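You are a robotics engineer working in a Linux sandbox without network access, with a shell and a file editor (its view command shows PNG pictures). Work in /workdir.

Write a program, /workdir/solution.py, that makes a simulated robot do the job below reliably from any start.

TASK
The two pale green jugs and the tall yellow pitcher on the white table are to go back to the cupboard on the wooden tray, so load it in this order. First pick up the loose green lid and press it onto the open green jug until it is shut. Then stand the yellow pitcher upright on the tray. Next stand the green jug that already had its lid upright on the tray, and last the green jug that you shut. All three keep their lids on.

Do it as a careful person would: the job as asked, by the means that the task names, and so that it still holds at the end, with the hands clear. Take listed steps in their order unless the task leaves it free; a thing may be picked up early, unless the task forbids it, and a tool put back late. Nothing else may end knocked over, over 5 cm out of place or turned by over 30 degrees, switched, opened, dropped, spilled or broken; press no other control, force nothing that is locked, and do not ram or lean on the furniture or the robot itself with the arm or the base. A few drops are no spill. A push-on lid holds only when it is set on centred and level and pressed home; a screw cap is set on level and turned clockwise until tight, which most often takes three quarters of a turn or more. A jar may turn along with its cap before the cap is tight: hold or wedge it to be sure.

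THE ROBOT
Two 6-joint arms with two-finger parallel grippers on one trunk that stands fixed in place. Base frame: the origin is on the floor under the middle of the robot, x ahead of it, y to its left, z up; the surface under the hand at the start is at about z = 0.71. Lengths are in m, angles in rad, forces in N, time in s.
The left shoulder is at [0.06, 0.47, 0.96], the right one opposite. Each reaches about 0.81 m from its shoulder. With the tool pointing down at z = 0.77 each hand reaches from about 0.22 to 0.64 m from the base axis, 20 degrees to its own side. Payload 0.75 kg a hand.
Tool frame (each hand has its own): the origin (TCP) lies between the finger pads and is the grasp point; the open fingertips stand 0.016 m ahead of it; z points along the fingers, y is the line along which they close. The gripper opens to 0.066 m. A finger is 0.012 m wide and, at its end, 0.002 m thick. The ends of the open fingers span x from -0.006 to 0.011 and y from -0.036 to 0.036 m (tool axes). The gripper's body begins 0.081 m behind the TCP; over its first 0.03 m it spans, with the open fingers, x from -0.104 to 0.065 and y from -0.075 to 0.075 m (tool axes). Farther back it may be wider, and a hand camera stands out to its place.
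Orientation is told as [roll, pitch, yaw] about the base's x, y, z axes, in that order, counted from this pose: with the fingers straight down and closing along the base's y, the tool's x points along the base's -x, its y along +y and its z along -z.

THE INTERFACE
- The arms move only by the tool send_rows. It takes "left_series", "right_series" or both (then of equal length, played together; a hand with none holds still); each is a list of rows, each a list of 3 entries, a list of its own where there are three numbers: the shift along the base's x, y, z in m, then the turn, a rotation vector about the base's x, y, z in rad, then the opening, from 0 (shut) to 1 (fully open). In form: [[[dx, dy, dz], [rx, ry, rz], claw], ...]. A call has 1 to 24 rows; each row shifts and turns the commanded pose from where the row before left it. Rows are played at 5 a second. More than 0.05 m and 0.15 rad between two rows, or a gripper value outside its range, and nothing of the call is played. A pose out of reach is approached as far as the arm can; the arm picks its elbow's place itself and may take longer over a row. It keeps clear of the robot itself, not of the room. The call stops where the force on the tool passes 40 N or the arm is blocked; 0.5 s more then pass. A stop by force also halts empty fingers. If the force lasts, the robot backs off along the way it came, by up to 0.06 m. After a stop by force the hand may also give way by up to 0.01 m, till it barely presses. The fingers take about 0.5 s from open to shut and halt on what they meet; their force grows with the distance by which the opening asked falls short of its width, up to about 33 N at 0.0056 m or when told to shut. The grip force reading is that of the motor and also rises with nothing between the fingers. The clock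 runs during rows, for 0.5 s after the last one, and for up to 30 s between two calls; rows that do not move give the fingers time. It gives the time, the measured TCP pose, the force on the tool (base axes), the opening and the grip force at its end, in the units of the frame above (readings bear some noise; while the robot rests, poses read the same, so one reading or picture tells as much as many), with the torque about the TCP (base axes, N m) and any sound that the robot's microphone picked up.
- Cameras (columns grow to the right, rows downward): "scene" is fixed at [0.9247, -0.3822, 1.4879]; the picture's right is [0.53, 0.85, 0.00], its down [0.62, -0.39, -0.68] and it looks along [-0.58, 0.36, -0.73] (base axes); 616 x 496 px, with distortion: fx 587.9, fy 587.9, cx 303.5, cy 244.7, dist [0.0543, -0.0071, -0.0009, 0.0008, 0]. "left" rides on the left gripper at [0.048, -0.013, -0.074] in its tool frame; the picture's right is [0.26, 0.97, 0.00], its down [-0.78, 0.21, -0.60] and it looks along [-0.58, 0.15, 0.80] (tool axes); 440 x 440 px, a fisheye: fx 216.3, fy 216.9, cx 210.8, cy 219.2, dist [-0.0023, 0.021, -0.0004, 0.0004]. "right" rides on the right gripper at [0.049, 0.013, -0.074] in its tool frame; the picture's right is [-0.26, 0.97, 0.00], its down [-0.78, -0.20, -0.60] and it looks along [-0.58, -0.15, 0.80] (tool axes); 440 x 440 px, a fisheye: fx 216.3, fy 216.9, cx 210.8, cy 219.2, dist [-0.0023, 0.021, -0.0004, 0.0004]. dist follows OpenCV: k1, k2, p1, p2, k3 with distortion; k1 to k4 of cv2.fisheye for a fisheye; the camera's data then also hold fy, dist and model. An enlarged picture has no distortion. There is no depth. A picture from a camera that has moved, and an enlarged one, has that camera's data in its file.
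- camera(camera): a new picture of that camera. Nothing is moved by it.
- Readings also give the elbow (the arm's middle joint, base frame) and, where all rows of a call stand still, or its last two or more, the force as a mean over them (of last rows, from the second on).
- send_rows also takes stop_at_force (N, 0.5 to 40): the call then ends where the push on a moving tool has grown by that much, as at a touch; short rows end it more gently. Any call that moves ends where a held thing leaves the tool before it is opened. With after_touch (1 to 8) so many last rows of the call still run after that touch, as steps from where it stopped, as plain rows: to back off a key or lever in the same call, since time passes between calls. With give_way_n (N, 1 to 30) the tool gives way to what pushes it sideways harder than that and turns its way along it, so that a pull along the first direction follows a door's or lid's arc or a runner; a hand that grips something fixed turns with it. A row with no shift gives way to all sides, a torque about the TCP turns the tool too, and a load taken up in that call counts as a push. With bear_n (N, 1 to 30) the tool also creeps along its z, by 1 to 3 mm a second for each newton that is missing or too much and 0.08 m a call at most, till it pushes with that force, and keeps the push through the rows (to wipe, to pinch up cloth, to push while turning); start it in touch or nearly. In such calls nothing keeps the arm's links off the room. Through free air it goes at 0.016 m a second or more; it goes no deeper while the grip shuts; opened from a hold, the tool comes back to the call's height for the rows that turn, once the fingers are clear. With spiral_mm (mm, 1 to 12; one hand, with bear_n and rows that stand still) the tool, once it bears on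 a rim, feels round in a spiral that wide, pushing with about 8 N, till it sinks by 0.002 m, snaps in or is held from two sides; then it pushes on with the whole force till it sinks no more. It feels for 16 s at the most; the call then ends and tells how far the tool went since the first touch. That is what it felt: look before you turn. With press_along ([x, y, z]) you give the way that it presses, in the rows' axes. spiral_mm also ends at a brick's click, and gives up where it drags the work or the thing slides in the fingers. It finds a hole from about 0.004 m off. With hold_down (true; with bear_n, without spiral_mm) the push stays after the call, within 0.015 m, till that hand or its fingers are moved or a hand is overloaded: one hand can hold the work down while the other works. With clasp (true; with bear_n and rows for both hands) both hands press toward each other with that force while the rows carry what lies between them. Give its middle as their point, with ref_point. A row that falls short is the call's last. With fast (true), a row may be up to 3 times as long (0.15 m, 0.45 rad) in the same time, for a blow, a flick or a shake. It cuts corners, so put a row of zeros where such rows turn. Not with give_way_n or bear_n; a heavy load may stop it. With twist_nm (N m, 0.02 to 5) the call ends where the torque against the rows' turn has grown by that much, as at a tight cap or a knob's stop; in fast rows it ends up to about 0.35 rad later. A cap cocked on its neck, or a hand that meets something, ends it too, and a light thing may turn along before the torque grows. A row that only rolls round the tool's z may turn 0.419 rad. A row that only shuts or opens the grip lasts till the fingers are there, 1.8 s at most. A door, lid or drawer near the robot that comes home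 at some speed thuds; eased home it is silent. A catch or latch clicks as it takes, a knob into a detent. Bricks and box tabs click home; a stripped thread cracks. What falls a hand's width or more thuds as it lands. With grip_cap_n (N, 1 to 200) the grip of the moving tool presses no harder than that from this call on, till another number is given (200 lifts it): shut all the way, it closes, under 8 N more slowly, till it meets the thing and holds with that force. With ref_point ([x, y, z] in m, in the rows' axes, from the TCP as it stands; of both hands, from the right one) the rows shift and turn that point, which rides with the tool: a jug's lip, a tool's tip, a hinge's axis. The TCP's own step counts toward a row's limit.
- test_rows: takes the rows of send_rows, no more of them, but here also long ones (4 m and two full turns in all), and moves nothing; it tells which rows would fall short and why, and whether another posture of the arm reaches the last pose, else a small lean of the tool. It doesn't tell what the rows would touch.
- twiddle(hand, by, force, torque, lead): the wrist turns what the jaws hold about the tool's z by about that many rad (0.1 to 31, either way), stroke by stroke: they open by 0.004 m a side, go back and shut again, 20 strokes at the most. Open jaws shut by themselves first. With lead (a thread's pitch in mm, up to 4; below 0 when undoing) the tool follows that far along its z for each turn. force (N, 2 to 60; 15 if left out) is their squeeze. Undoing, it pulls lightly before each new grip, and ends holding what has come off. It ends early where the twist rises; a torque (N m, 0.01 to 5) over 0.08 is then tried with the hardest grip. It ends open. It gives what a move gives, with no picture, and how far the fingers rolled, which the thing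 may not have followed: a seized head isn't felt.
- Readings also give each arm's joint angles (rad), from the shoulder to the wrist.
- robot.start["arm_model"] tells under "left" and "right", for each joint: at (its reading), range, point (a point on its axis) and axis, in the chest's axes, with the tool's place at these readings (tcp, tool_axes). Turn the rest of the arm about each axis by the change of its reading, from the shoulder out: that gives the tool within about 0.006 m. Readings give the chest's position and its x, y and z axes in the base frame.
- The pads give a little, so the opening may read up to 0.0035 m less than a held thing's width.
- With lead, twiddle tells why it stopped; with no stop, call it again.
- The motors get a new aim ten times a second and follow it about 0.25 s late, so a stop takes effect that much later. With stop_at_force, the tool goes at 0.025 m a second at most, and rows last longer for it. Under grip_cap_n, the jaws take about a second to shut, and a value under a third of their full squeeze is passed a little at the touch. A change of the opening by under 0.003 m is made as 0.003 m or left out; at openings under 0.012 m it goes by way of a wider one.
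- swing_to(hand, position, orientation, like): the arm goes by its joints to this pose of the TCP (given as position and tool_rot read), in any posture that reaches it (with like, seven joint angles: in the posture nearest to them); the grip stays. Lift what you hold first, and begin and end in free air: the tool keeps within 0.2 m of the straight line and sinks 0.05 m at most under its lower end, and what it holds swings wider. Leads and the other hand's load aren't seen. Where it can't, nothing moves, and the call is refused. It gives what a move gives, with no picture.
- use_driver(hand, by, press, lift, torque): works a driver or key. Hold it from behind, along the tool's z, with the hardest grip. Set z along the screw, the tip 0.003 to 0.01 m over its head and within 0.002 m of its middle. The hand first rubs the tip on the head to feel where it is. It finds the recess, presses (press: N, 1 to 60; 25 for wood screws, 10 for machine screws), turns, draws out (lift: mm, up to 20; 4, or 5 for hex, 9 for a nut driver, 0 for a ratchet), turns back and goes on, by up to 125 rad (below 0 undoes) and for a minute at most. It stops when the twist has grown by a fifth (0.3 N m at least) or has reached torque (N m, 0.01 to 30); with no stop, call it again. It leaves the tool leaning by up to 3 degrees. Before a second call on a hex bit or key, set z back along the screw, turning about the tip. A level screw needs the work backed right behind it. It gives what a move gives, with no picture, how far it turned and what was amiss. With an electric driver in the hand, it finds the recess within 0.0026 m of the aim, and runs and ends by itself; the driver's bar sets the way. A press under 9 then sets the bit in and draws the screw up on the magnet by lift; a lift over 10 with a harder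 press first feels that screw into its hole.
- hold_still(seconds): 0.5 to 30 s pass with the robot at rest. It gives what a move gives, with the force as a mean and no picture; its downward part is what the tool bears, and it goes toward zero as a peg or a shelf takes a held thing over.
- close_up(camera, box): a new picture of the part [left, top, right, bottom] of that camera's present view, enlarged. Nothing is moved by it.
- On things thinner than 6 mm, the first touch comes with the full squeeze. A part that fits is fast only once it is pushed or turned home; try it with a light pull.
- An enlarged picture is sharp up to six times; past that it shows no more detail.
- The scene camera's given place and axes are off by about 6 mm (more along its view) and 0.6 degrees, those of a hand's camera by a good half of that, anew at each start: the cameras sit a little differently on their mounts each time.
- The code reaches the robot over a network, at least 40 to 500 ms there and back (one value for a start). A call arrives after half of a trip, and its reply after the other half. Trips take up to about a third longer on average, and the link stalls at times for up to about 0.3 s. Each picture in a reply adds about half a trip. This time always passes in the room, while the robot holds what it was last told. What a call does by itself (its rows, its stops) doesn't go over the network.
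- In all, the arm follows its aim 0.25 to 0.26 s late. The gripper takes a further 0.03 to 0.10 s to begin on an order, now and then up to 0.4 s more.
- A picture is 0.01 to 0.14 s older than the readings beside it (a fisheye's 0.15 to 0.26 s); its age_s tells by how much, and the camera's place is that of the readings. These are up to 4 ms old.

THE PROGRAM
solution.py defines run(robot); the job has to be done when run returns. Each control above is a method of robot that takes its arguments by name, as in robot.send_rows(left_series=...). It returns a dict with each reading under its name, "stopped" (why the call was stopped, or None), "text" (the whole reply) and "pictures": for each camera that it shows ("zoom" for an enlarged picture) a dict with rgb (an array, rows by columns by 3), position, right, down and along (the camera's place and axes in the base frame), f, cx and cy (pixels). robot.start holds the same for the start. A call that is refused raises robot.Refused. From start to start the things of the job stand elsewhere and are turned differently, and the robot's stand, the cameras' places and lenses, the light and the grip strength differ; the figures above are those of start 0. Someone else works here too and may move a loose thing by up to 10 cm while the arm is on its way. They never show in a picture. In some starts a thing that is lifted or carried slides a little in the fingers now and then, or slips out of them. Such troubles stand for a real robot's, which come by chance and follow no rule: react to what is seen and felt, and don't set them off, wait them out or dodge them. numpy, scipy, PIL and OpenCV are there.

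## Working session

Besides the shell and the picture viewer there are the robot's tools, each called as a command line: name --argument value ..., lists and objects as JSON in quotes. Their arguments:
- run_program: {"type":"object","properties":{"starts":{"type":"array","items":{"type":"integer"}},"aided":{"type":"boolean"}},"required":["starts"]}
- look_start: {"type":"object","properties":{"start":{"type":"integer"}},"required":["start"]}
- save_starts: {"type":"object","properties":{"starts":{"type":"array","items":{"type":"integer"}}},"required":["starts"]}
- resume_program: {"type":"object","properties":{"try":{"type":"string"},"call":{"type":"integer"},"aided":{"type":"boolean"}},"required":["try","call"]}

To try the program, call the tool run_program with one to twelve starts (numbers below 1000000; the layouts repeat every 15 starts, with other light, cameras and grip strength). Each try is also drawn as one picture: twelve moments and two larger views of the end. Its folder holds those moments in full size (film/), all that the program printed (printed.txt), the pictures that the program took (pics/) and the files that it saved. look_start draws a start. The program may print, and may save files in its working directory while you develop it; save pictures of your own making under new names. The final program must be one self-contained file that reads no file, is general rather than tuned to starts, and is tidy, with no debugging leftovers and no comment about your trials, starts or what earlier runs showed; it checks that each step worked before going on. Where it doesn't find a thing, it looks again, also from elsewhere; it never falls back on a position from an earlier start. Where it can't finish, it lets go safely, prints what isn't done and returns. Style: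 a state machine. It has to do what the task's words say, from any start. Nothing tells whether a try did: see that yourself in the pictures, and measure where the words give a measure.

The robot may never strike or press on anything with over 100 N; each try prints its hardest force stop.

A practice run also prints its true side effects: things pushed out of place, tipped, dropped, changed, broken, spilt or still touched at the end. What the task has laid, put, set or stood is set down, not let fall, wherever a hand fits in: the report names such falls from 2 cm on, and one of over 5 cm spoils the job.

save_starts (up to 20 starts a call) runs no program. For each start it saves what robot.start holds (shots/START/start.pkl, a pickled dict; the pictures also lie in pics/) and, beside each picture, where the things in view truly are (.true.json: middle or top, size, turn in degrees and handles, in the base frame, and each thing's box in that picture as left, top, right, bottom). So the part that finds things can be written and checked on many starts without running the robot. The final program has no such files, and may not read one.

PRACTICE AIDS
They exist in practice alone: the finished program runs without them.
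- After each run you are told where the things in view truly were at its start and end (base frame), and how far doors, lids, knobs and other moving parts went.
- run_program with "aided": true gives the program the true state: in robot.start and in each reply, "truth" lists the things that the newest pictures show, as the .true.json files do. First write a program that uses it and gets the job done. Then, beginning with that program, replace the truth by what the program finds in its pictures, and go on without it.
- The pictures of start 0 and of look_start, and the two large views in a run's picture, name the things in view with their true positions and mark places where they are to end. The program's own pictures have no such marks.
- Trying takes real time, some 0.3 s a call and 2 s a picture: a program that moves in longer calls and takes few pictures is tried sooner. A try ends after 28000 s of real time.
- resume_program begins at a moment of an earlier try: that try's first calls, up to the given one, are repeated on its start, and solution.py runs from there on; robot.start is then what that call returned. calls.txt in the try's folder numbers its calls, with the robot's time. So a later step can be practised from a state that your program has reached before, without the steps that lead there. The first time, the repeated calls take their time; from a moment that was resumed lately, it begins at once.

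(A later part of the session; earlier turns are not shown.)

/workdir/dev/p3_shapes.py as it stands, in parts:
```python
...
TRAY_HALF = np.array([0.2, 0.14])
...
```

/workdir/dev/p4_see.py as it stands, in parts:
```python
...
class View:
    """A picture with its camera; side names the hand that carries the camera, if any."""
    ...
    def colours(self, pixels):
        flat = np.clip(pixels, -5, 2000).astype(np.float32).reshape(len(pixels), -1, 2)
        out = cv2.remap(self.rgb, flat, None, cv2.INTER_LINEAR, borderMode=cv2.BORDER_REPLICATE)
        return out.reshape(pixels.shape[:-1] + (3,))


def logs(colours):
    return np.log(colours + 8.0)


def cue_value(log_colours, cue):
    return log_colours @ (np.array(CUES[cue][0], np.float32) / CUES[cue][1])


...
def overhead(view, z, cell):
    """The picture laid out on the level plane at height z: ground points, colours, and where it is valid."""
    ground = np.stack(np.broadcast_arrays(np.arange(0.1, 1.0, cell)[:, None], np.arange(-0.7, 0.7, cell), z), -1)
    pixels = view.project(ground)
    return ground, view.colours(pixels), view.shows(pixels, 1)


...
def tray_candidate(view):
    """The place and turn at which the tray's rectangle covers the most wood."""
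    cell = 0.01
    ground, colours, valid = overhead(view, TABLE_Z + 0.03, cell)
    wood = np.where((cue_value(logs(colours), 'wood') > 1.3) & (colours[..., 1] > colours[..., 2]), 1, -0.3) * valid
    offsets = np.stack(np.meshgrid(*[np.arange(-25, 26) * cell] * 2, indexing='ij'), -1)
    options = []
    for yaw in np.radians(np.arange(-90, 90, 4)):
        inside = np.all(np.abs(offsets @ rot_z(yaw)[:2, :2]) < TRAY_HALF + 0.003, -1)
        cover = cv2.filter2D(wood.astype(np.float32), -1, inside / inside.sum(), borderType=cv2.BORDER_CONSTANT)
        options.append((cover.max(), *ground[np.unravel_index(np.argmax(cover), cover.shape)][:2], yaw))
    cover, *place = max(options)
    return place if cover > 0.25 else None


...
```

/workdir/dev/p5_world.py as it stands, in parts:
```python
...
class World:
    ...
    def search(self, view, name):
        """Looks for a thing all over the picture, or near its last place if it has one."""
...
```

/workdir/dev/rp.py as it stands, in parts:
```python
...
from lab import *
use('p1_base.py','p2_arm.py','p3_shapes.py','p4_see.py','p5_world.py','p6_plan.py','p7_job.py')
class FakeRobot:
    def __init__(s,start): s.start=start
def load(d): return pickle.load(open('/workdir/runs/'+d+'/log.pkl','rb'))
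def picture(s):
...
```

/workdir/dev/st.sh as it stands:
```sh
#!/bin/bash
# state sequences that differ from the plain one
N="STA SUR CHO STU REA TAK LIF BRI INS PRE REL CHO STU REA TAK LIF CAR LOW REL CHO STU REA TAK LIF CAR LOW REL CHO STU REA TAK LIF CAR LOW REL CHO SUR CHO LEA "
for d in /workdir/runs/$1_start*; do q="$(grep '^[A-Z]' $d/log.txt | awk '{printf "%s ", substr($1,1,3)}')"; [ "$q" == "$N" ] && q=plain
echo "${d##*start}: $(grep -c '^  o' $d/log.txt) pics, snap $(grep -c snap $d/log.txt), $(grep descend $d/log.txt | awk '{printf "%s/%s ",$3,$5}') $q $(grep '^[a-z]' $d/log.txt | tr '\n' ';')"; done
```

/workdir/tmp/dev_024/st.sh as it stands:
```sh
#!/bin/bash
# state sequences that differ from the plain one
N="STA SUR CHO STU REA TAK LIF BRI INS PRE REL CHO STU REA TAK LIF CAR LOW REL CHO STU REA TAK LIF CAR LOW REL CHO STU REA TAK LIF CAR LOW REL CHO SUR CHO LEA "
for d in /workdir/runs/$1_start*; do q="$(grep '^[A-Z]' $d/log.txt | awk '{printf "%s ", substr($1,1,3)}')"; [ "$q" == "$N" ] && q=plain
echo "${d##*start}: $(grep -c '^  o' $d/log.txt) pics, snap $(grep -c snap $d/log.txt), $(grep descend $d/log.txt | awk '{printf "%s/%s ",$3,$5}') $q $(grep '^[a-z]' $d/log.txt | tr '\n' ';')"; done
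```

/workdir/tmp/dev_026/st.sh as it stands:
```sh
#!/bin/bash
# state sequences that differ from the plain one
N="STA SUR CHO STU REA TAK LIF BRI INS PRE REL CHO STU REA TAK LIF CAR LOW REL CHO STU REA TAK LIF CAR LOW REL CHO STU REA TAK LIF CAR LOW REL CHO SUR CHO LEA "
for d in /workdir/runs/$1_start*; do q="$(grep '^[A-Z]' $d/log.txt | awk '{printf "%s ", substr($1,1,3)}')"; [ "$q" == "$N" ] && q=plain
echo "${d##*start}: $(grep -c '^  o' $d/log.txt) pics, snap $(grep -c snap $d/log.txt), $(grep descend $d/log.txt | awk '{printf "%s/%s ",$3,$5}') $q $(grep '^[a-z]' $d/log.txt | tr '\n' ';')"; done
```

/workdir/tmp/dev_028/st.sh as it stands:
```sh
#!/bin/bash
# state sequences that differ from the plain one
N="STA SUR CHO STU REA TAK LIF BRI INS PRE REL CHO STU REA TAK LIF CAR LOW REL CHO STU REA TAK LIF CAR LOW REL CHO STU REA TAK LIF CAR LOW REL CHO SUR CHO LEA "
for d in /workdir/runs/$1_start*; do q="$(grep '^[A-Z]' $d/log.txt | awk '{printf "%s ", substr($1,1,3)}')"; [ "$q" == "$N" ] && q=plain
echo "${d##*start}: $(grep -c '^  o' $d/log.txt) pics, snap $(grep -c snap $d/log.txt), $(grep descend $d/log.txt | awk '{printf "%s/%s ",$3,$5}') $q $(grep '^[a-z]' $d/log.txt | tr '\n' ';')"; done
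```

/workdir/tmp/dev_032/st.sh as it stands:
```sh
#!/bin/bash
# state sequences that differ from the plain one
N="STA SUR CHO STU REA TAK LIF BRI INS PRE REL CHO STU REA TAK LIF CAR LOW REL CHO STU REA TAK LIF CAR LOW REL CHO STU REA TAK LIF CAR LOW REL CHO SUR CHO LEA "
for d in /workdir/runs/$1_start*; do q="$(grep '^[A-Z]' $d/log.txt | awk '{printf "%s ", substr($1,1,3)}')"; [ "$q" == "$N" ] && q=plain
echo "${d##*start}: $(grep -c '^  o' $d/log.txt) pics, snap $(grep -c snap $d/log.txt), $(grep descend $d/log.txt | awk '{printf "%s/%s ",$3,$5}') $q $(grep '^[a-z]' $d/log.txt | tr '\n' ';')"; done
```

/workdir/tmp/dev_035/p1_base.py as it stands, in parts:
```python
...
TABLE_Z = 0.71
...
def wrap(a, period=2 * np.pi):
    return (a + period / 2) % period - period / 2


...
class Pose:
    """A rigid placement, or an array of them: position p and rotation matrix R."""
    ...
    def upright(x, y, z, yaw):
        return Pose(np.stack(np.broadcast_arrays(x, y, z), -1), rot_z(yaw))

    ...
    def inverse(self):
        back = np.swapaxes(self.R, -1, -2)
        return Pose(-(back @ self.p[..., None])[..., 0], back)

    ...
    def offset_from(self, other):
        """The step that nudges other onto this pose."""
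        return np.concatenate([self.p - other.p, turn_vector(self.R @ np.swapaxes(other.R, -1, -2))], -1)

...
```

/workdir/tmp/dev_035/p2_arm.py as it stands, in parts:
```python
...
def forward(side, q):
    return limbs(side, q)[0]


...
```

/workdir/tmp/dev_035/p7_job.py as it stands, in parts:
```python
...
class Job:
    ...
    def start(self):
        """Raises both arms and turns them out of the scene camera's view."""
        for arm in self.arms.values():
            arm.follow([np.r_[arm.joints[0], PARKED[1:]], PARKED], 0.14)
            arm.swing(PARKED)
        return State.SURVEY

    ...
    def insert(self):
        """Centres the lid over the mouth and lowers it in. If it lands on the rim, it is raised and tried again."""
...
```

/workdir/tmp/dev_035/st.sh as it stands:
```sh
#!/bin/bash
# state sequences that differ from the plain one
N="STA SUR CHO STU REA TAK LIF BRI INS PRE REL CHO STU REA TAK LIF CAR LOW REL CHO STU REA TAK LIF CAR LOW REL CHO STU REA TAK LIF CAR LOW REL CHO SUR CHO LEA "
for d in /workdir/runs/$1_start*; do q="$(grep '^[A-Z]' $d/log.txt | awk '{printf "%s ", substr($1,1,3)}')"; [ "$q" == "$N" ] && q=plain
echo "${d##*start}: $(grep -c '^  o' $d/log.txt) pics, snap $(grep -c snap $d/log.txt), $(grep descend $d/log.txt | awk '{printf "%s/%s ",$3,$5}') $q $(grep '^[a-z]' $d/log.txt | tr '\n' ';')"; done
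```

```bash
cd /workdir; sed -n 16,54p runs/037_start5007/log.txt | cut -c1-170; echo; sed -n 16,50p runs/037_start5012/log.txt | cut -c1-170; for r in 021 022 023 024 025 026 029; do dev/st.sh $r 2>/dev/null | awk '{print $6}' | tr '\n' ' '; echo; done
```

```text
REACH lid call 18 t 33 w 0.0659
   grasp right 1 lean 15 d skew 0 rib v 1.0
  o010 scene 0.6s +P(16.8 -8.4 -1) +T(18.7 -7.7 -1) +L(19.2 -7.5 -4) +J(22.3 -7.6 -2) +O(15.8 -5.8 -0)
  o011 scene 0.6s -P +T(18.6 -7.9 -1) +L(19.2 -7.2 -5) -J -O
  o012 right 0.7s -P +T(18.4 -7.2 -1) +L(18.8 -6.8 -9) -J +O(15.1 -5.8 -0)
  o013 scene 0.7s +P(16.1 -8.3 -1) +T(18.2 -7.4 -1) +L(18.6 -7.0 -4) +J(21.8 -6.9 -2) +O(15.1 -5.6 -0)
  o014 scene 0.5s -P +T(18.1 -7.5 -1) +L(18.6 -6.8 -5) -J -O
  o015 right 0.7s -P +T(17.9 -7.4 -1) +L(18.2 -6.9 -7) -J -O
TAKE lid call 26 t 40 w 0.0659
  o016 scene 0.6s +P(15.8 -8.5 -1) +T(17.6 -7.5 -1) +L(18.0 -7.1 -4) +J(21.2 -6.9 -2) +O(15.4 -5.7 -0)
  o017 scene 0.5s -P +T(17.7 -7.7 -1) +L(18.0 -6.9 -6) -J -O
  o018 right 0.9s -P -T +L(18.2 -6.8 -6) -J -O
LIFT lid call 35 t 54 w 0.0092
  o019 scene 0.5s +P(16.1 -8.3 -1) +T(17.8 -7.5 -1) +L(16.2 -5.3 z-1.8 t2.9/1.0 -6) +J(21.6 -6.9 -2) +O(16.0 -5.5 -0)
  o020 scene 0.3s -P +T(17.9 -7.6 -1) +L(18.8 -7.7 z1.1 t0.7/1.0 -7) -J -O
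  o021 right 0.7s -P -T +L(16.7 -8.0 z-1.2 t0.9/1.0 -6) -J -O
BRING lid call 39 t 56 w 0.0092
  o022 scene 0.4s +P(15.8 -8.3 -1) +T(17.6 -7.6 -1) +L(18.1 -6.6 z0.8 t1.1/1.0 -7) +J(21.5 -6.8 -2) +O(15.8 -5.6 0)
  o023 scene 0.4s +P(15.9 -8.0 -2) -T +L(18.3 -5.3 z1.5 t0.2/1.0 -8) -J +O(15.5 -5.6 0)
  o024 right 0.4s -P -T +L(16.0 -4.3 z0.3 t1.0/1.0 -8) -J +O(14.1 -5.6 -0)
INSERT lid call 44 t 64 w 0.0092
  o025 scene 0.4s +P(14.3 -8.1 -2) +T(16.3 -7.2 -1) +L(14.7 -5.7 z-1.2 t0.4/1.0 -7) +J(20.5 -6.4 -2) +O(13.8 -5.1 -0)
  o026 scene 0.4s +P(14.2 -8.0 -2) -T +L(14.5 -5.1 z-1.1 t0.8/1.0 -7) -J +O(13.5 -5.0 -0)
  o027 right 0.4s -P -T +L(13.2 -4.8 z-0.9 t0.9/1.0 -6) -J +O(12.9 -4.7 0)
   descend below 12.3 strain 14.8
  o028 scene 1.6s +P(14.2 -8.0 -2) +T(16.5 -7.0 -1) +L(14.9 -3.9 z1.2 t0.4/13.0 -6) +J(20.7 -6.3 -2) +O?(18.5 -6.7 -16)
  o029 scene 1.1s +P(14.3 -8.0 -2) -T +L(16.0 -5.1 z1.8 t1.1/13.0 -5) -J +O?(13.7 -5.4 -17)
  o030 right 0.3s -P -T +L(10.6 -5.9 z0.9 t3.5/14.0 -5) -J -O?
BRING lid call 75 t 94 w 0.0092
  o031 scene 1.1s +P(13.8 -7.8 -2) +T(16.3 -6.7 -1) +L(10.7 -7.3 z-0.4 t3.7/10.0 -8) +J(20.5 -5.9 -2) +O?(12.8 -4.9 -17)
  o032 scene 1.0s +P(13.8 -7.8 -2) -T +L(11.6 -6.1 z0.9 t5.9/10.0 -5) -J +O?(12.4 -4.5 -17)
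  o033 right 1.0s -P -T +L(7.5 -5.8 z0.9 t8.3/10.0 -4) -J +O?(11.3 -4.1 -17)
INSERT lid call 79 t 98 w 0.0092
  o034 scene 1.0s +P(12.7 -7.6 -2) +T(15.2 -6.3 -1) +L(12.3 -3.9 z-0.4 t0.3/2.0 -4) +J(19.9 -5.2 -3) +O?(11.3 -4.2 -17)
  o035 scene 1.0s +P(12.6 -7.5 -2) -T +L(12.9 -3.8 z-0.2 t0.3/2.0 -4) -J +O?(11.2 -4.0 -17)
  o036 right 1.1s -P -T +L(11.5 -3.7 z-2.3 t0.2/1.0 -4) -J +O?(10.9 -3.7 -17)
   descend below 24.7 strain 3.4
PRESS lid call 99 t 121 w 0.0092
   heard snap call 106 t 126.2

REACH lid call 19 t 45 w 0.0660
   grasp left 1 lean 45 d skew -11 rib v -1.8
  o010 scene 0.7s +P(-3.2 -12.1 -1) +T(-1.5 -11.9 -1) +L(-1.1 -11.9 -6) +J(2.3 -14.7 -1) +O(-1.3 -10.3 -1)
  o011 scene 0.6s +P(-3.2 -11.8 -1) +T(-1.4 -11.9 -1) +L(-1.4 -11.9 -4) -J -O
  o012 left 0.6s +P(-3.8 -10.8 -1) +T(-1.6 -10.7 -1) +L(-1.3 -10.7 -7) -J +O(-1.5 -9.1 -1)
  o013 scene 0.6s +P(-3.6 -11.0 -1) +T(-1.7 -10.6 -1) +L(-1.4 -10.6 -7) +J(2.3 -13.1 -1) +O(-1.6 -9.1 -1)
  o014 scene 0.5s +P(-3.6 -10.8 -1) +T(-1.7 -10.7 -1) +L(-1.6 -10.7 -5) -J -O
  o015 left 0.6s -P +T(-2.0 -10.2 -1) +L(-2.1 -10.2 -7) -J -O
TAKE lid call 27 t 57 w 0.0660
  o016 scene 0.6s +P(-4.1 -10.6 -1) +T(-2.2 -10.1 -1) +L(-2.1 -10.1 -6) +J(1.8 -12.5 -1) +O(-2.0 -8.6 -1)
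  o017 scene 0.5s +P(-4.2 -10.4 -1) +T(-2.2 -10.2 -1) +L(-2.2 -10.2 -5) -J -O
  o018 left 0.8s -P -T +L(-2.5 -9.9 -7) -J -O
LIFT lid call 47 t 90 w 0.0092
  o019 scene 0.4s +P(-4.3 -10.3 -1) +T(-2.5 -9.8 -1) +L(-3.2 -11.0 z1.7 t1.3/2.0 -5) +J(1.3 -12.2 -1) +O(-2.3 -8.4 -1)
  o020 scene 0.4s +P(-4.4 -10.2 -1) +T(-2.6 -10.0 -1) +L(-3.4 -12.3 z3.2 t1.3/2.0 -6) -J -O
  o021 left 0.4s +P(-4.7 -10.1 -1) -T +L(-4.2 -11.1 z0.6 t1.7/2.0 -5) -J -O
BRING lid call 51 t 93 w 0.0092
  o022 scene 0.4s +P(-4.6 -9.8 -1) +T(-2.7 -9.1 -1) +L(-2.7 -8.3 z0.8 t0.9/1.0 -3) +J(1.3 -11.6 -1) +O(-2.6 -7.8 -1)
  o023 scene 0.4s +P(-4.6 -9.7 -1) +T(-2.5 -9.2 -1) +L(-2.1 -9.4 z2.1 t0.8/1.0 -3) -J +O(-2.5 -7.7 -1)
  o024 left 0.4s -P -T +L(-3.7 -5.5 z1.1 t0.6/1.0 -4) -J +O(-2.7 -6.4 -1)
INSERT lid call 55 t 101 w 0.0092
  o025 scene 0.5s +P(-5.0 -8.4 -1) +T(-2.8 -7.7 -1) +L(-3.3 -7.2 z0.8 t0.3/1.0 -4) +J(1.4 -10.4 -2) +O(-2.8 -6.3 -1)
  o026 scene 0.4s +P(-5.1 -8.3 -1) -T +L(-2.5 -7.2 z1.2 t0.1/1.0 -5) -J +O(-2.7 -6.1 -1)
  o027 left 0.4s -P +T(-3.0 -8.0 -1) +L(-3.6 -5.8 z-1.8 t0.4/1.0 -5) -J +O(-2.7 -6.3 -1)
   descend below 4.6 strain 14.4
  o028 scene 0.4s +P(-5.1 -8.4 -1) +T(-3.2 -7.8 -1) +L(-3.2 -6.7 z-0.6 t1.5/4.0 -5) +J(1.1 -10.2 -2) +O(-2.8 -6.3 -1)
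  o029 scene 0.3s +P(-5.1 -8.5 -1) -T +L(-2.8 -9.5 z0.3 t3.9/4.0 -5) -J +O(-2.8 -6.3 -1)
  o030 left 0.3s -P +T(-3.2 -8.0 -1) +L(-3.2 -9.7 z0.9 t4.4/4.0 -5) -J +O(-2.8 -6.3 -1)
  o031 scene 0.4s +P(-5.2 -8.5 -1) +T(-3.4 -7.8 -1) +L(-3.2 -7.3 z-0.5 t0.7/1.0 -5) +J(0.9 -10.1 -2) +O(-3.0 -6.3 -1)
  o032 scene 0.4s +P(-5.3 -8.4 -1) -T +L(-2.8 -7.7 z0.9 t1.0/1.0 -6) -J +O(-2.9 -6.2 -2)
  o033 left 0.4s -P +T(-3.3 -8.1 -1) +L(-2.0 -7.0 z1.2 t1.1/1.0 -5) -J +O(-2.7 -6.3 -2)
   descend below 25.0 strain 7.6
PRESS lid call 120 t 184 w 0.0092
   heard snap call 125 t 190.2
RELEASE open jug call 126 t 192 w 0.0092
24.7/4.3 26.5/-7.4 24.9/1.4 24.9/4.5 25.0/1.2 25.1/3.2 25.7/3.5 24.7/0.3 
-0.5/3.7 25.6/0.7   
25.8/5.7 25.2/4.2 25.1/1.3 3.3/20.5 25.8/2.9 25.2/1.5 24.8/1.4 25.2/3.7 25.4/1.6 26.5/-8.9 25.5/-7.7 25.4/-0.8 
25.2/1.9 26.5/-0.1 25.2/-0.6 24.9/2.4 25.2/4.4 25.3/8.2 25.0/-0.7 25.4/1.4 
26.2/6.4 25.3/-0.5 24.6/3.5 
25.1/0.7 25.0/2.1 STA 
24.7/-0.9 25.5/4.0 25.6/1.6 
```

```bash
cd /workdir; export OMP_NUM_THREADS=1; python3 - <<'E'
import sys; sys.path.insert(0,'/workdir/dev')
from rp import *
for d,a,b in (('037_start5007',44,100),('037_start5012',55,92)):
    S,T=load(d); print(d); p0=None
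    for t in T:
        if a<=t['n']<=b:
            R=forward(t['side'],t['q']); 
            if p0 is None: p0=R
            print(t['n'],t['state'][:3],np.round(t['tool']*1000,1),np.round(np.degrees(R.offset_from(p0)[3:]),1),np.round(t['f'],0),'w %.4f'%t['w'],np.round((t['cmd']-t['q'])*1000))
E
```

```text
037_start5007
45 ins [ 462.7 -338.5  979.8] [0. 0. 0.] [2. 2. 6.] w 0.0092 [ 20.  -9.  11.  -9.  35. -48.]
46 ins [ 464.1 -340.3  950. ] [-0.4  0.7  0.1] [0. 1. 6.] w 0.0092 [ 24.  -9.  13. -12.  32. -43.]
47 ins [ 463.8 -339.1  949.5] [-0.4  0.7 -0. ] [ 8.  2. -2.] w 0.0092 [ 29. -43.  14. -11.  30. -40.]
48 ins [ 464.  -339.   950.3] [-0.3  0.4 -0.1] [13.  3. -2.] w 0.0092 [ 29. -50.  14. -10.  33. -41.]
49 ins [ 463.8 -339.   954. ] [-0.   0.  -0.1] [14.  4. -2.] w 0.0092 [ 30. -47.  14. -13.  39. -39.]
50 ins [ 462.8 -339.2  953.7] [-0.3  0.2  0.1] [2. 0. 4.] w 0.0092 [ 29. -16.  12. -12.  38. -40.]
51 ins [ 463.1 -339.1  952.4] [-0.4  0.3  0.1] [-13.  -5.  -2.] w 0.0092 [ 26. -12.   0.  -5.  39. -40.]
55 ins [ 462.  -337.1  948.4] [-0.8  1.3 -0.6] [-13.  -6.  -3.] w 0.0092 [ 23. -11.  -0. -12.  38. -46.]
56 ins [ 463.3 -336.2  946.5] [-0.8  1.  -0.4] [-1.  1.  4.] w 0.0092 [ 18. -11.  13. -12.  34. -51.]
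57 ins [ 462.8 -337.1  943.8] [-0.9  1.4 -0.2] [1. 1. 6.] w 0.0092 [ 16. -12.  17. -13.  28. -45.]
58 ins [ 463.  -338.   940.8] [-0.7  1.3 -1. ] [2. 2. 5.] w 0.0092 [ 17. -13.  18. -14.  28. -48.]
59 ins [ 462.4 -338.5  938. ] [-0.9  1.1 -0.7] [1. 1. 8.] w 0.0092 [ 20.  -9.  14. -12.  31. -56.]
60 ins [ 462.5 -338.5  937.1] [-1.   1.2 -0.5] [-1. -1.  8.] w 0.0092 [ 23.  -5.  16.  -7.  24. -56.]
61 ins [ 463.7 -336.9  935.3] [-0.7  0.9  0. ] [-0.  0. 10.] w 0.0092 [ 24.  -4.  18. -12.  27. -43.]
62 ins [ 463.3 -337.4  932.3] [-1.   1.  -0.5] [ 1. -1.  8.] w 0.0092 [ 22.  -5.  18. -12.  29. -44.]
63 ins [ 462.5 -337.9  929.6] [-1.1  1.4 -0.4] [ 2.  1. 10.] w 0.0092 [ 18.  -6.  22.  -4.  22. -50.]
64 ins [ 464.2 -336.7  928.5] [-0.7  0.8 -0.4] [ 2.  2. 12.] w 0.0092 [ 16.  -4.  25.  -5.  25. -48.]
65 ins [ 465.4 -336.9  928.1] [-0.5  0.5 -0.5] [ 6.  3. 17.] w 0.0092 [ 17.  -2.  29. -10.  32. -43.]
66 ins [ 465.1 -337.4  927.9] [-0.5  0.6 -0.8] [ 5.  0. 13.] w 0.0092 [ 21.   2.  32. -14.  43. -46.]
67 ins [ 464.6 -337.3  927.9] [-0.7  0.6 -0.8] [13.  4. 19.] w 0.0092 [ 23.   6.  36. -13.  46. -55.]
68 ins [ 463.5 -336.6  927.9] [-0.8  0.8 -0.7] [-4. -3.  2.] w 0.0092 [ 22. -11.  14.  -9.  31. -49.]
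69 ins [ 463.5 -337.1  951.1] [-0.8  1.6 -0.5] [  0.   1. -10.] w 0.0092 [ 18. -54.   9. -11.  27. -48.]
70 ins [ 463.6 -338.1  953.7] [-0.9  0.9 -0.5] [16.  5.  0.] w 0.0092 [ 20. -52.  21. -10.  23. -49.]
71 ins [ 462.  -337.2  952.1] [-0.5  1.2 -0.6] [7. 2. 4.] w 0.0092 [ 22. -24.  16. -13.  26. -47.]
75 ins [ 462.5 -336.7  987.2] [-0.5  1.  -0.6] [  1.  -0. -10.] w 0.0092 [ 21. -49.   6. -13.  33. -45.]
76 bri [ 491.5 -421.4  988.7] [ 0.2 -2.1 -1.2] [1. 0. 6.] w 0.0092 [ 17. -10.  17. -13.  25. -49.]
80 ins [ 459.2 -358.5  977.3] [ 3.2 -9.6 -3.2] [15.  3.  1.] w 0.0092 [ 22. -45.  18. -16.  20. -48.]
81 ins [ 459.4 -355.8  951.1] [ 3.4 -9.5 -3.1] [ 2. -1.  7.] w 0.0092 [ 19. -14.  20. -15.  20. -52.]
82 ins [ 459.  -357.1  949.8] [ 2.9 -9.7 -2.9] [14.  4. -0.] w 0.0092 [ 12. -44.  18. -11.  24. -54.]
83 ins [ 459.1 -357.7  951.9] [ 3.4 -9.8 -3.3] [ 5.  3. -6.] w 0.0092 [ 13. -45.   7.  -9.  31. -56.]
87 ins [ 458.6 -357.   951.7] [  3.4 -10.   -3.1] [ 0. -1.  6.] w 0.0092 [ 18. -12.  17. -12.  23. -57.]
88 ins [ 458.  -357.3  948.4] [ 3.3 -9.7 -3.1] [ 1. -1.  7.] w 0.0092 [ 16. -10.  15. -14.  24. -59.]
89 ins [ 458.9 -356.9  945.1] [ 3.3 -9.7 -2.9] [2. 2. 6.] w 0.0092 [ 13. -12.  17. -12.  23. -56.]
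90 ins [ 459.3 -358.5  942. ] [ 3.6 -9.5 -3.3] [1. 1. 7.] w 0.0092 [ 18. -14.  20. -21.  20. -45.]
91 ins [ 459.2 -359.   939.4] [ 3.3 -9.7 -3.3] [ 0. -1.  6.] w 0.0092 [ 27. -15.  22. -27.  17. -42.]
92 ins [ 459.3 -357.9  937.8] [  2.9 -10.2  -2.7] [ 3. -2. 10.] w 0.0092 [ 26. -12.  22. -15.  21. -44.]
93 ins [ 459.  -357.1  936.9] [  3.2 -10.5  -2.7] [-1.  0. 10.] w 0.0096 [ 20.  -5.  18.  -7.  29. -45.]
94 ins [ 458.1 -356.1  931.3] [ 3.8 -9.3 -3.5] [-6. -0. -0.] w 0.0096 [ 20. -11.   7. -21.  35. -40.]
95 ins [ 456.9 -358.2  927.2] [ 3.1 -9.1 -3.3] [2. 0. 7.] w 0.0092 [ 21. -13.  19. -21.  18. -47.]
96 ins [ 458.6 -357.8  924. ] [ 3.2 -9.9 -3. ] [1. 1. 6.] w 0.0092 [ 21. -12.  17. -14.  22. -51.]
97 ins [ 459.4 -357.1  921.5] [ 3.3 -9.9 -3. ] [ 2. -1.  7.] w 0.0092 [ 21. -13.  20. -14.  21. -50.]
98 ins [ 458.6 -357.2  918.1] [ 3.3 -9.9 -3. ] [2. 1. 6.] w 0.0092 [ 19. -14.  18. -14.  25. -50.]
99 ins [ 457.9 -357.5  915.7] [ 3.3 -9.9 -3.1] [1. 1. 8.] w 0.0092 [ 18. -10.  15. -12.  26. -52.]
100 pre [ 457.8 -357.3  915. ] [ 3.4 -9.8 -3.1] [0. 0. 6.] w 0.0092 [ 19.  -8.  17. -19.  32. -46.]
037_start5012
56 ins [ 348.4 -152.1  975. ] [0. 0. 0.] [-13.  25.  -4.] w 0.0092 [ -4.  -7. -17. -19.  25. -31.]
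57 ins [ 346.3 -153.9  956.4] [-0.3 -0.6 -0.2] [ 4. -6.  6.] w 0.0092 [ -2.  -4.  -6.  -9.  21. -37.]
58 ins [ 346.5 -154.3  954.1] [-0.7 -0.2 -0.4] [ 3. -5.  6.] w 0.0092 [ -6.  -4.  -3. -19.  24. -31.]
59 ins [ 347.2 -153.2  951.6] [-0.2 -0.4 -0.4] [ 2. -3.  4.] w 0.0092 [ -2.  -5.  -4. -24.  30. -21.]
60 ins [ 345.1 -152.8  949.2] [0.2 0.  0.1] [ 4. -7.  2.] w 0.0092 [ -3. -20.  -7. -15.  28. -36.]
61 ins [ 346.2 -153.5  950.2] [-0.1 -0.3 -0.4] [-5.  9. -6.] w 0.0092 [ -8. -34. -19. -13.  27. -35.]
62 ins [ 346.6 -153.4  951.1] [-0.3 -0.2 -0.3] [-1.  2. -6.] w 0.0092 [ -7. -37. -20. -20.  33. -30.]
63 ins [ 347.  -153.3  951.6] [-0.2 -0.2 -0.2] [-4. 10. -7.] w 0.0092 [ -5. -39. -20. -21.  34. -30.]
67 ins [ 345.6 -154.1  950.2] [-0.3 -0.3  0.1] [ 12. -22.   2.] w 0.0092 [ -5. -41.  -0. -16.  19. -29.]
68 ins [ 346.1 -153.8  944.9] [-0.7 -0.5  0.4] [ 11. -21.   1.] w 0.0092 [ -9. -35. -12.  -7.  35. -31.]
69 ins [ 347.4 -152.7  944.3] [-0.6 -0.1  0.3] [-11.  18.  -2.] w 0.0092 [ -7. -10. -20. -15.  31. -28.]
70 ins [ 347.3 -152.9  941.9] [-0.3 -0.3  0.3] [-11.  25.  -2.] w 0.0092 [ -1.  -8. -11. -18.  23. -22.]
71 ins [ 346.2 -155.5  942.7] [-1.  -0.6  0.3] [ 2. -3.  5.] w 0.0092 [ -2.  -7.  -4. -12.  25. -24.]
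72 ins [ 346.1 -155.4  941.9] [-1.1 -0.   0.7] [-4.  6.  3.] w 0.0092 [ -7.  -7.   0. -13.  34. -32.]
73 ins [ 346.4 -154.7  941.2] [-1.  -0.2  0.5] [  5. -12.   8.] w 0.0092 [ -8.  -5.   1. -18.  38. -39.]
74 ins [ 346.4 -153.3  938.6] [-0.4 -0.2  0.2] [-4.  5.  4.] w 0.0092 [ -7.  -4.   3. -21.  33. -36.]
75 ins [ 346.7 -153.5  938.1] [-0.5 -0.6  0.3] [ 3. -5.  9.] w 0.0092 [ -5.  -1.   5. -13.  24. -37.]
76 ins [ 346.7 -153.6  938.1] [-0.4 -0.4  0.5] [-9. 19. -2.] w 0.0092 [ -6. -15.  -7. -15.  29. -38.]
77 ins [ 345.5 -152.5  947.8] [0.3 0.  0.3] [-1. -1. -8.] w 0.0092 [ -9. -51. -23.  -8.  31. -37.]
78 ins [ 345.4 -153.5  956.2] [-0.6 -0.3  0.1] [-1.  0. -9.] w 0.0092 [ -9. -49. -26. -11.  25. -31.]
79 ins [ 348.1 -154.8  959. ] [-1.4 -0.9  0.5] [-3.  6. -3.] w 0.0092 [ -8. -18. -30. -12.  43. -31.]
80 ins [ 346.6 -153.1  959.3] [-0.6 -0.2  0.3] [-10.  20.  -4.] w 0.0092 [ -5. -11. -23. -10.  35. -30.]
81 ins [ 346.5 -154.2  959.3] [-0.7 -0.4  0.2] [ 3. -5.  6.] w 0.0092 [ -2.  -6.  -4. -16.  23. -29.]
82 ins [ 345.6 -154.2  953.8] [-0.8 -0.5  0.3] [ 3. -6.  6.] w 0.0092 [ -4.  -3. -13. -13.  36. -30.]
83 ins [ 345.1 -153.2  952.1] [-0.1  0.3  0.3] [-14.  25.  -3.] w 0.0092 [ -8.  -6. -21. -15.  29. -28.]
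84 ins [ 349.3 -153.5  952.7] [-0.5 -0.4  0.6] [ 10. -16.   1.] w 0.0092 [ -5. -37.  -7. -13.  27. -32.]
85 ins [ 344.9 -154.5  950.7] [-0.3 -0.4 -0.1] [  8. -16.  -2.] w 0.0092 [ -3. -44.  -9. -11.  36. -28.]
86 ins [ 345.7 -154.2  954.1] [-0.3 -0.1  0. ] [-4.  6. -8.] w 0.0092 [ -7. -50. -11. -19.  26. -18.]
87 ins [ 347.4 -153.9  953.3] [-0.7 -0.3  0.6] [ 15. -28.   0.] w 0.0092 [ -6. -54.  -2. -17.  29. -22.]
91 ins [ 345.3 -153.5  962.7] [3.1 0.  0.8] [-13.  29.  -4.] w 0.0092 [ -2. -11. -15. -19.  32. -23.]
92 ins [ 345.8 -154.5  959. ] [3.  0.  0.8] [-5. 13.  1.] w 0.0092 [ -2.  -5. -18. -22.  33. -22.]
```

```bash
cd /workdir; python3 - <<'E'
import glob,re,collections
C=collections.Counter(); 
for f in sorted(glob.glob('runs/*/log.txt')):
    r=int(f[5:8])
    if r<18: continue
    L=open(f).read().splitlines(); idx=[i for i,l in enumerate(L) if l[:1].isupper()]
    for a,b in zip(idx,idx[1:]+[len(L)]):
        if L[a].startswith('SURVEY'):
            first=L[a].startswith('SURVEY None'); n=sum(l.startswith('  o') for l in L[a:b]); C[first,n]+=1
            if first and n>6:
                print(f[5:-8],n,'|',re.sub(r'\([^)]*\)','',L[a+6])[18:],'|',re.sub(r'\([^)]*\)','',L[b-1])[7:])
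print(sorted(C.items()))
E
```

```text
018_start103 23 | +P -T +L -J? +O? | scene 1.1s +P +T -L -J +O
018_start104 14 | +P -T +L -J? +O | left 1.3s -P +T +L +J -O
018_start105 12 | +P +T +L -J? +O | left 1.3s +P +L +J -O +T
018_start106 33 | +P? -T +L -J +O? |  could not make out the open jug
018_start106 9 | +P -T -L -J +O? | scene 1.3s +P -T -L -J +O
018_start107 12 | +P? -T -L -J +O? | scene 1.2s +P -T -L -J +O
019_start2002 10 | +P +T +L -J? +O | left 0.9s -P +T +L +J -O
019_start2003 14 | +P +T -L -J +O? | right 1.1s +P +T +L -J +O
019_start2004 10 | +P -T -L -J? +O? | right 1.0s +P +T +L -J +O
019_start2006 14 | +P? -T -L -J +O? | left 1.1s +P +T +L -J +O
019_start2007 19 | +P -T -L -J +O? | scene 0.9s +P -T -L -J +O
019_start2008 14 | -P -T -L +J? -O? | scene 0.9s +P +T -L -J +O
019_start2009 14 | +P +T +L -J? +O | left 1.0s -P +T +L +J -O
019_start2012 8 | +P +T +L -J? +O | left 1.1s -P +T +L +J -O
020_start3001 8 | +P -T -L -J +O? | right 1.1s +P +T +L -J +O
020_start3002 33 | +P -T -L? -J? +O? |  could not make out the open jug
020_start3002 34 | +P -T -L -J +O? |  could not make out the open jug
020_start3002 34 | +P +T +L -J +O? |  could not make out the open jug
020_start3002 34 | +P +T +L -J +O? |  could not make out the open jug
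020_start3002 34 | +P -T -L -J +O? |  could not make out the open jug
020_start3002 34 | +P +T +L -J +O? |  could not make out the open jug
020_start3002 34 | +P -T -L -J +O? |  could not make out the open jug
020_start3002 34 | +P +T +L -J +O? |  could not make out the open jug
020_start3002 34 | +P +T +L -J +O? |  could not make out the open jug
020_start3002 34 | +P -T -L -J -O? |  could not make out the open jug
020_start3002 34 | +P +T +L -J +O? |  could not make out the open jug
020_start3002 34 | +P +T +L -J +O? |  could not make out the open jug
020_start3002 34 | +P +T +L -J +O? |  could not make out the open jug
020_start3002 34 | +P -T -L -J +O? |  could not make out the open jug
021_start4003 8 | +P +T +L -J? +O | left 1.2s -P +T -L +J -O
021_start4006 7 | +P -T -L -J +O? | scene 1.2s +P -T -L -J +O
022_start3002 9 | +P -T -L? -J? +O | left 1.3s -P +T -L +J -O
023_start439177 9 | +P -T -L? -J +O | scene 0.8s -P +T +L -O -J
023_start51003 7 | +P -T -L -J? +O | scene 1.0s -P -T -L +J -O
023_start762806 7 | +P -L? -J +O -T | scene 1.0s -P +L -J -O +T
024_start45617 8 | +P +L +J +O | right 0.6s +P +L -J +O +T
025_start3007 9 | +P? -T -L -J +O? | left 1.3s +P +T -L -J +O
025_start3009 8 | +P +T -L -J? +O | right 1.1s -P +T -L +J -O
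026_start3011 8 | +P? -T -L -J +O | right 1.4s +P +T +L -J +O
029_start271516 17 | +P +L +J +O | left 0.4s -P -L -J -O +T
029_start759316 13 | +P? +L -J -O | right 0.5s +P +L -J -O +T
030_start271516 21 | +P +L +J +O | left 0.5s +P -L -J -O +T
030_start3001 9 | +P -T -L -J +O? | right 1.5s +P +T +L -J +O
030_start3002 10 | +P -T -L? -J? +O | left 1.3s -P +T +L +J -O
031_start3002 10 | +P -T -L? -J? +O | left 1.2s -P +L +J -O +T
031_start3007 10 | +P? -T -L -J +O? | left 0.4s +P +T -L -J +O
031_start3011 9 | +P? -T -L -J +O | right 1.5s +P +T +L -J +O
031_start3017 9 | +P +T +L -J? +O | left 1.5s -P +T -L +J -O
032_start3002 10 | +P -T -L? -J? +O | left 1.2s -P +L +J -O +T
032_start3017 9 | +P +T +L -J? +O | left 1.4s -P +T -L +J -O
033_start3002 10 | +P -T -L? -J? +O | left 1.2s -P +T +L +J -O
033_start3017 9 | +P +T +L -J? +O | left 1.6s -P +T -L +J -O
036_start193847 54 | +P -T -L? -J +O | left 0.4s -P +T -J -O +L?
037_start5002 9 | +P? -T -L -J +O | right 1.7s +P +T +L -J -O
037_start5009 9 | +P +T +L -J? +O | left 1.4s -P +T -L +J -O
[((False, 5), 100), ((False, 6), 16), ((False, 8), 1), ((False, 11), 1), ((False, 15), 1), ((False, 45), 1), ((False, 46), 2), ((False, 51), 1), ((False, 61), 2), ((False, 64), 1), ((False, 65), 1), ((True, 6), 55), ((True, 7), 3), ((True, 8), 6), ((True, 9), 11), ((True, 10), 7), ((True, 12), 2), ((True, 13), 1), ((True, 14), 5), ((True, 17), 1), ((True, 19), 1), ((True, 21), 1), ((True, 23), 1), ((True, 33), 2), ((True, 34), 13), ((True, 54), 1)]
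```

```bash
cd /workdir; export OMP_NUM_THREADS=1; for d in 030_start271516 029_start759316; do sed -n 2,25p runs/$d/log.txt | sed 's/([^)]*)//g' | paste -sd'|' | cut -c1-1100; done; python3 - <<'E'
import cv2,numpy as np
fs=['030_start271516/o000','030_start271516/o009','030_start271516/o020','029_start759316/o000','024_start45617/o000','023_start762806/o000']
ims=[]
for f in fs:
    im=cv2.imread('/workdir/runs/'+f+'.jpg'); s=400/im.shape[0]; im=cv2.resize(im,None,fx=s,fy=s); c=np.zeros((400,500,3),np.uint8); c[:,:min(500,im.shape[1])]=im[:,:500]; cv2.putText(c,f,(5,20),0,.6,(0,255,255),2); ims.append(c)
cv2.imwrite('/workdir/tmp/a.png',np.vstack([np.hstack(ims[i:i+3]) for i in (0,3)]))
E
```

```text
SURVEY None call 6 t 17 |  o000 scene 3.1s +P? +L? +J +O?|  o001 scene 2.0s +P +L -J +O?|  o002 scene 0.3s +P +L -J -O?|  o003 scene 0.3s -P -L +J -O?|  o004 scene 1.1s +P +L -J +O|  o005 scene 0.5s +P +L +J +O|  o006 scene 0.4s +P +L +J +O|  o007 scene 0.5s +P +L +J +O|  o008 right 0.6s +P +L +J +O|  o009 scene 0.5s +P +L +J +O|  o010 scene 0.3s -P -L +J -O|  o011 scene 0.4s +P +L +J +O|  o012 left 0.5s -P +L +J -O|  o013 scene 0.4s +P +L +J +O|  o014 scene 0.4s +P +L +J +O|  o015 scene 0.5s +P +L +J +O|  o016 right 0.5s +P +L -J -O|  o017 scene 0.4s +P +L +J +O|  o018 scene 0.4s -P +L +J -O|  o019 scene 0.5s +P +L +J +O|  o020 left 0.5s +P -L -J -O +T|CHOOSE None call 34 t 68 w 0.0660|STUDY lid call 34 t 68 w 0.0660
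SURVEY None call 7 t 18 |  o000 scene 3.0s +P? +L? +J +O?|  o001 scene 1.5s +P? +L -J +O?|  o002 scene 0.2s -P? +L -J -O?|  o003 scene 0.3s -P? -L +J -O?|  o004 scene 1.5s +P? -L -J +O|  o005 scene 1.1s +P? +L -J -O|  o006 right 1.4s +P -L -J -O|  o007 scene 0.4s +P +L +J +O|  o008 scene 0.3s -P +L +J -O|  o009 left 0.4s -P +L +J -O|  o010 scene 0.4s +P +L +J +O|  o011 scene 0.4s +P +L +J +O|  o012 right 0.5s +P +L -J -O +T|CHOOSE None call 27 t 56 w 0.0660|STUDY lid call 27 t 56 w 0.0660|   grasp right 1 lean 15 d skew 0 rib v 1.0|  o013 right 0.8s +P +L -J +O +T|  o014 right 0.4s +P +L -J -O +T|REACH lid call 31 t 62 w 0.0660|   grasp right 1 lean 15 d skew 0 rib v 1.0|  o015 scene 0.5s +P +L +J +O +T|  o016 scene 0.9s -P +L -J -O -T|  o017 right 0.8s -P +L -J +O +T
```

View /workdir/tmp/a.png

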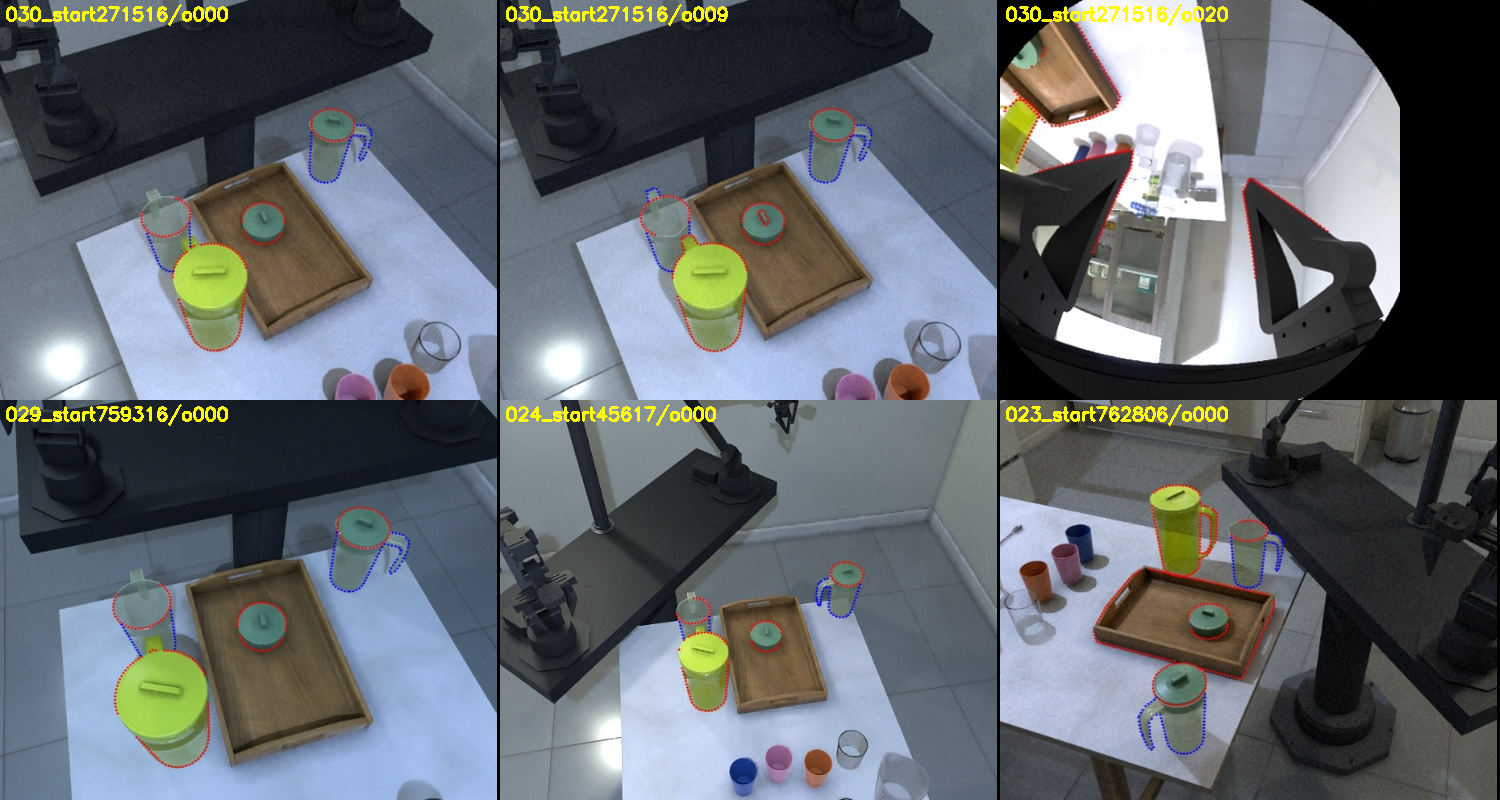

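```bash
cd /workdir; export OMP_NUM_THREADS=1; ls shots | wc -l; cat > dev/tc.py <<'E'
import sys,json,re; sys.path.insert(0,'/workdir/dev')
from rp import *
TR={0:(.49,-.005,0),1:(.54,-.144,0),2:(.578,-.055,-45),3:(.54,-.042,0),4:(.54,-.098,0),5:(.54,-.16,0),6:(.49,-.007,0),7:(.542,-.01,-45),8:(.54,-.104,0),9:(.54,-.164,0),10:(.54,-.073,0),11:(.536,-.016,-45),12:(.54,-.103,0),13:(.54,-.068,0),14:(.49,-.031,0)}
def scenes():
    S={}
    for f in sorted(glob.glob('/workdir/runs/*/pics/000_scene.png')): S[int(re.search(r'start(\d+)',f).group(1))]=f
    for f in sorted(glob.glob('/workdir/shots/*/pics/000_scene.png')): S[int(f.split('/')[-3])]=f
    return S
def pic(f):
    p=json.load(open(f[:-3]+'json')); p['rgb']=cv2.imread(f)[...,::-1]; return p
if __name__=='__main__':
    O=[]
    for s,f in scenes().items():
        v=View(pic(f)); g,c,valid=overhead(v,TABLE_Z+0.03,0.01); x,y,yaw=TR[s%15]
        ins=np.all(np.abs(Pose.upright(x,y,0,np.radians(yaw)).inverse()(g)[...,:2])<TRAY_HALF-0.01,-1)&valid
        L=logs(c); br=L.sum(-1); white=np.median(L[valid&(br>np.percentile(br[valid],70))],0); med=np.median(L[valid],0)
        w=np.median(L[ins],0); d=lambda a:(a[0]-a[1],a[1]-a[2])
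        O.append((s,*d(w),*d(w-white),*d(w-med),ins.sum(),tray_candidate(v) is not None))
    O=np.array(O); print(len(O),O[:,-1].sum()); print(np.round(np.percentile(O[:,1:-1],[0,2,10,50,90,100],0),2))
E
python3 dev/tc.py
```

```text
15
148 144.0
[[  0.05   0.24  -0.04   0.22  -0.03   0.08 903.  ]
 [  0.14   0.27   0.17   0.24   0.14   0.11 985.82]
 [  0.17   0.32   0.2    0.39   0.17   0.24 988.  ]
 [  0.21   0.36   0.23   0.43   0.2    0.31 988.  ]
 [  0.26   0.4    0.24   0.46   0.22   0.36 999.  ]
 [  0.35   0.65   0.25   0.57   0.24   0.56 999.  ]]
```

```bash
cd /workdir; export OMP_NUM_THREADS=1; python3 - <<'E'
import sys; sys.path.insert(0,'dev'); from ed import sub
sub('p4_see.py',
("""    wood = np.where((cue_value(logs(colours), 'wood') > 1.3) & (colours[..., 1] > colours[..., 2]), 1, -0.3) * valid
""","""    if not valid.any():
        return None
    shown = logs(colours[valid])
    white = np.median(shown[shown.sum(1) >= np.percentile(shown.sum(1), 70)], 0)
    red, green, blue = np.moveaxis(logs(colours) - white, -1, 0)
    wood = np.where((red > green + 0.11) & (green > blue + 0.11), 1, -0.5) * valid
"""))
E
cat > dev/tc2.py <<'E'
from tc import *
O=[]
for s,f in scenes().items():
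    v=View(pic(f)); c=tray_candidate(v); x,y,yaw=TR[s%15]
    if c is None: print(s,f,None); continue
    e=(np.hypot(c[0]-x,c[1]-y)*1000,abs(np.degrees(wrap(c[2]-np.radians(yaw),np.pi)))); O.append(e)
    if e[0]>35 or e[1]>7: print(s,f,np.round(e))
print(len(O),np.percentile(O,[50,90,100],0))
E
cd dev; python3 tc2.py
```

```text
11 /workdir/shots/11/pics/000_scene.png [37.  1.]
12 /workdir/shots/12/pics/000_scene.png [39.  2.]
333347 /workdir/runs/027_start333347/pics/000_scene.png None
422233 /workdir/runs/030_start422233/pics/000_scene.png None
146 [[12.8062  2.    ]
 [25.3462  2.    ]
 [38.5876  6.    ]]
```

```bash
cd /workdir/dev; export OMP_NUM_THREADS=1; python3 - <<'E'
from tc import *
S=scenes(); ims=[]
for s in (333347,422233,11):
    v=View(pic(S[s])); g,c,valid=overhead(v,TABLE_Z+0.03,0.01); sh=logs(c[valid]); white=np.median(sh[sh.sum(1)>=np.percentile(sh.sum(1),70)],0); print(s,np.exp(white)-8)
    a=np.clip(v.rgb*1.3,0,255).astype(np.uint8); b=cv2.resize(np.clip(c*1.3*valid[...,None],0,255).astype(np.uint8),(616,396),interpolation=0); ims.append(np.vstack([cv2.resize(a,(616,496)),b]))
cv2.imwrite('/workdir/tmp/a.png',np.hstack(ims)[...,::-1])
E
```

```text
333347 [87.6899 90.965  84.8988]
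422233 [116.209  106.0087  96.9329]
11 [117.0651 120.7304 132.0633]
```

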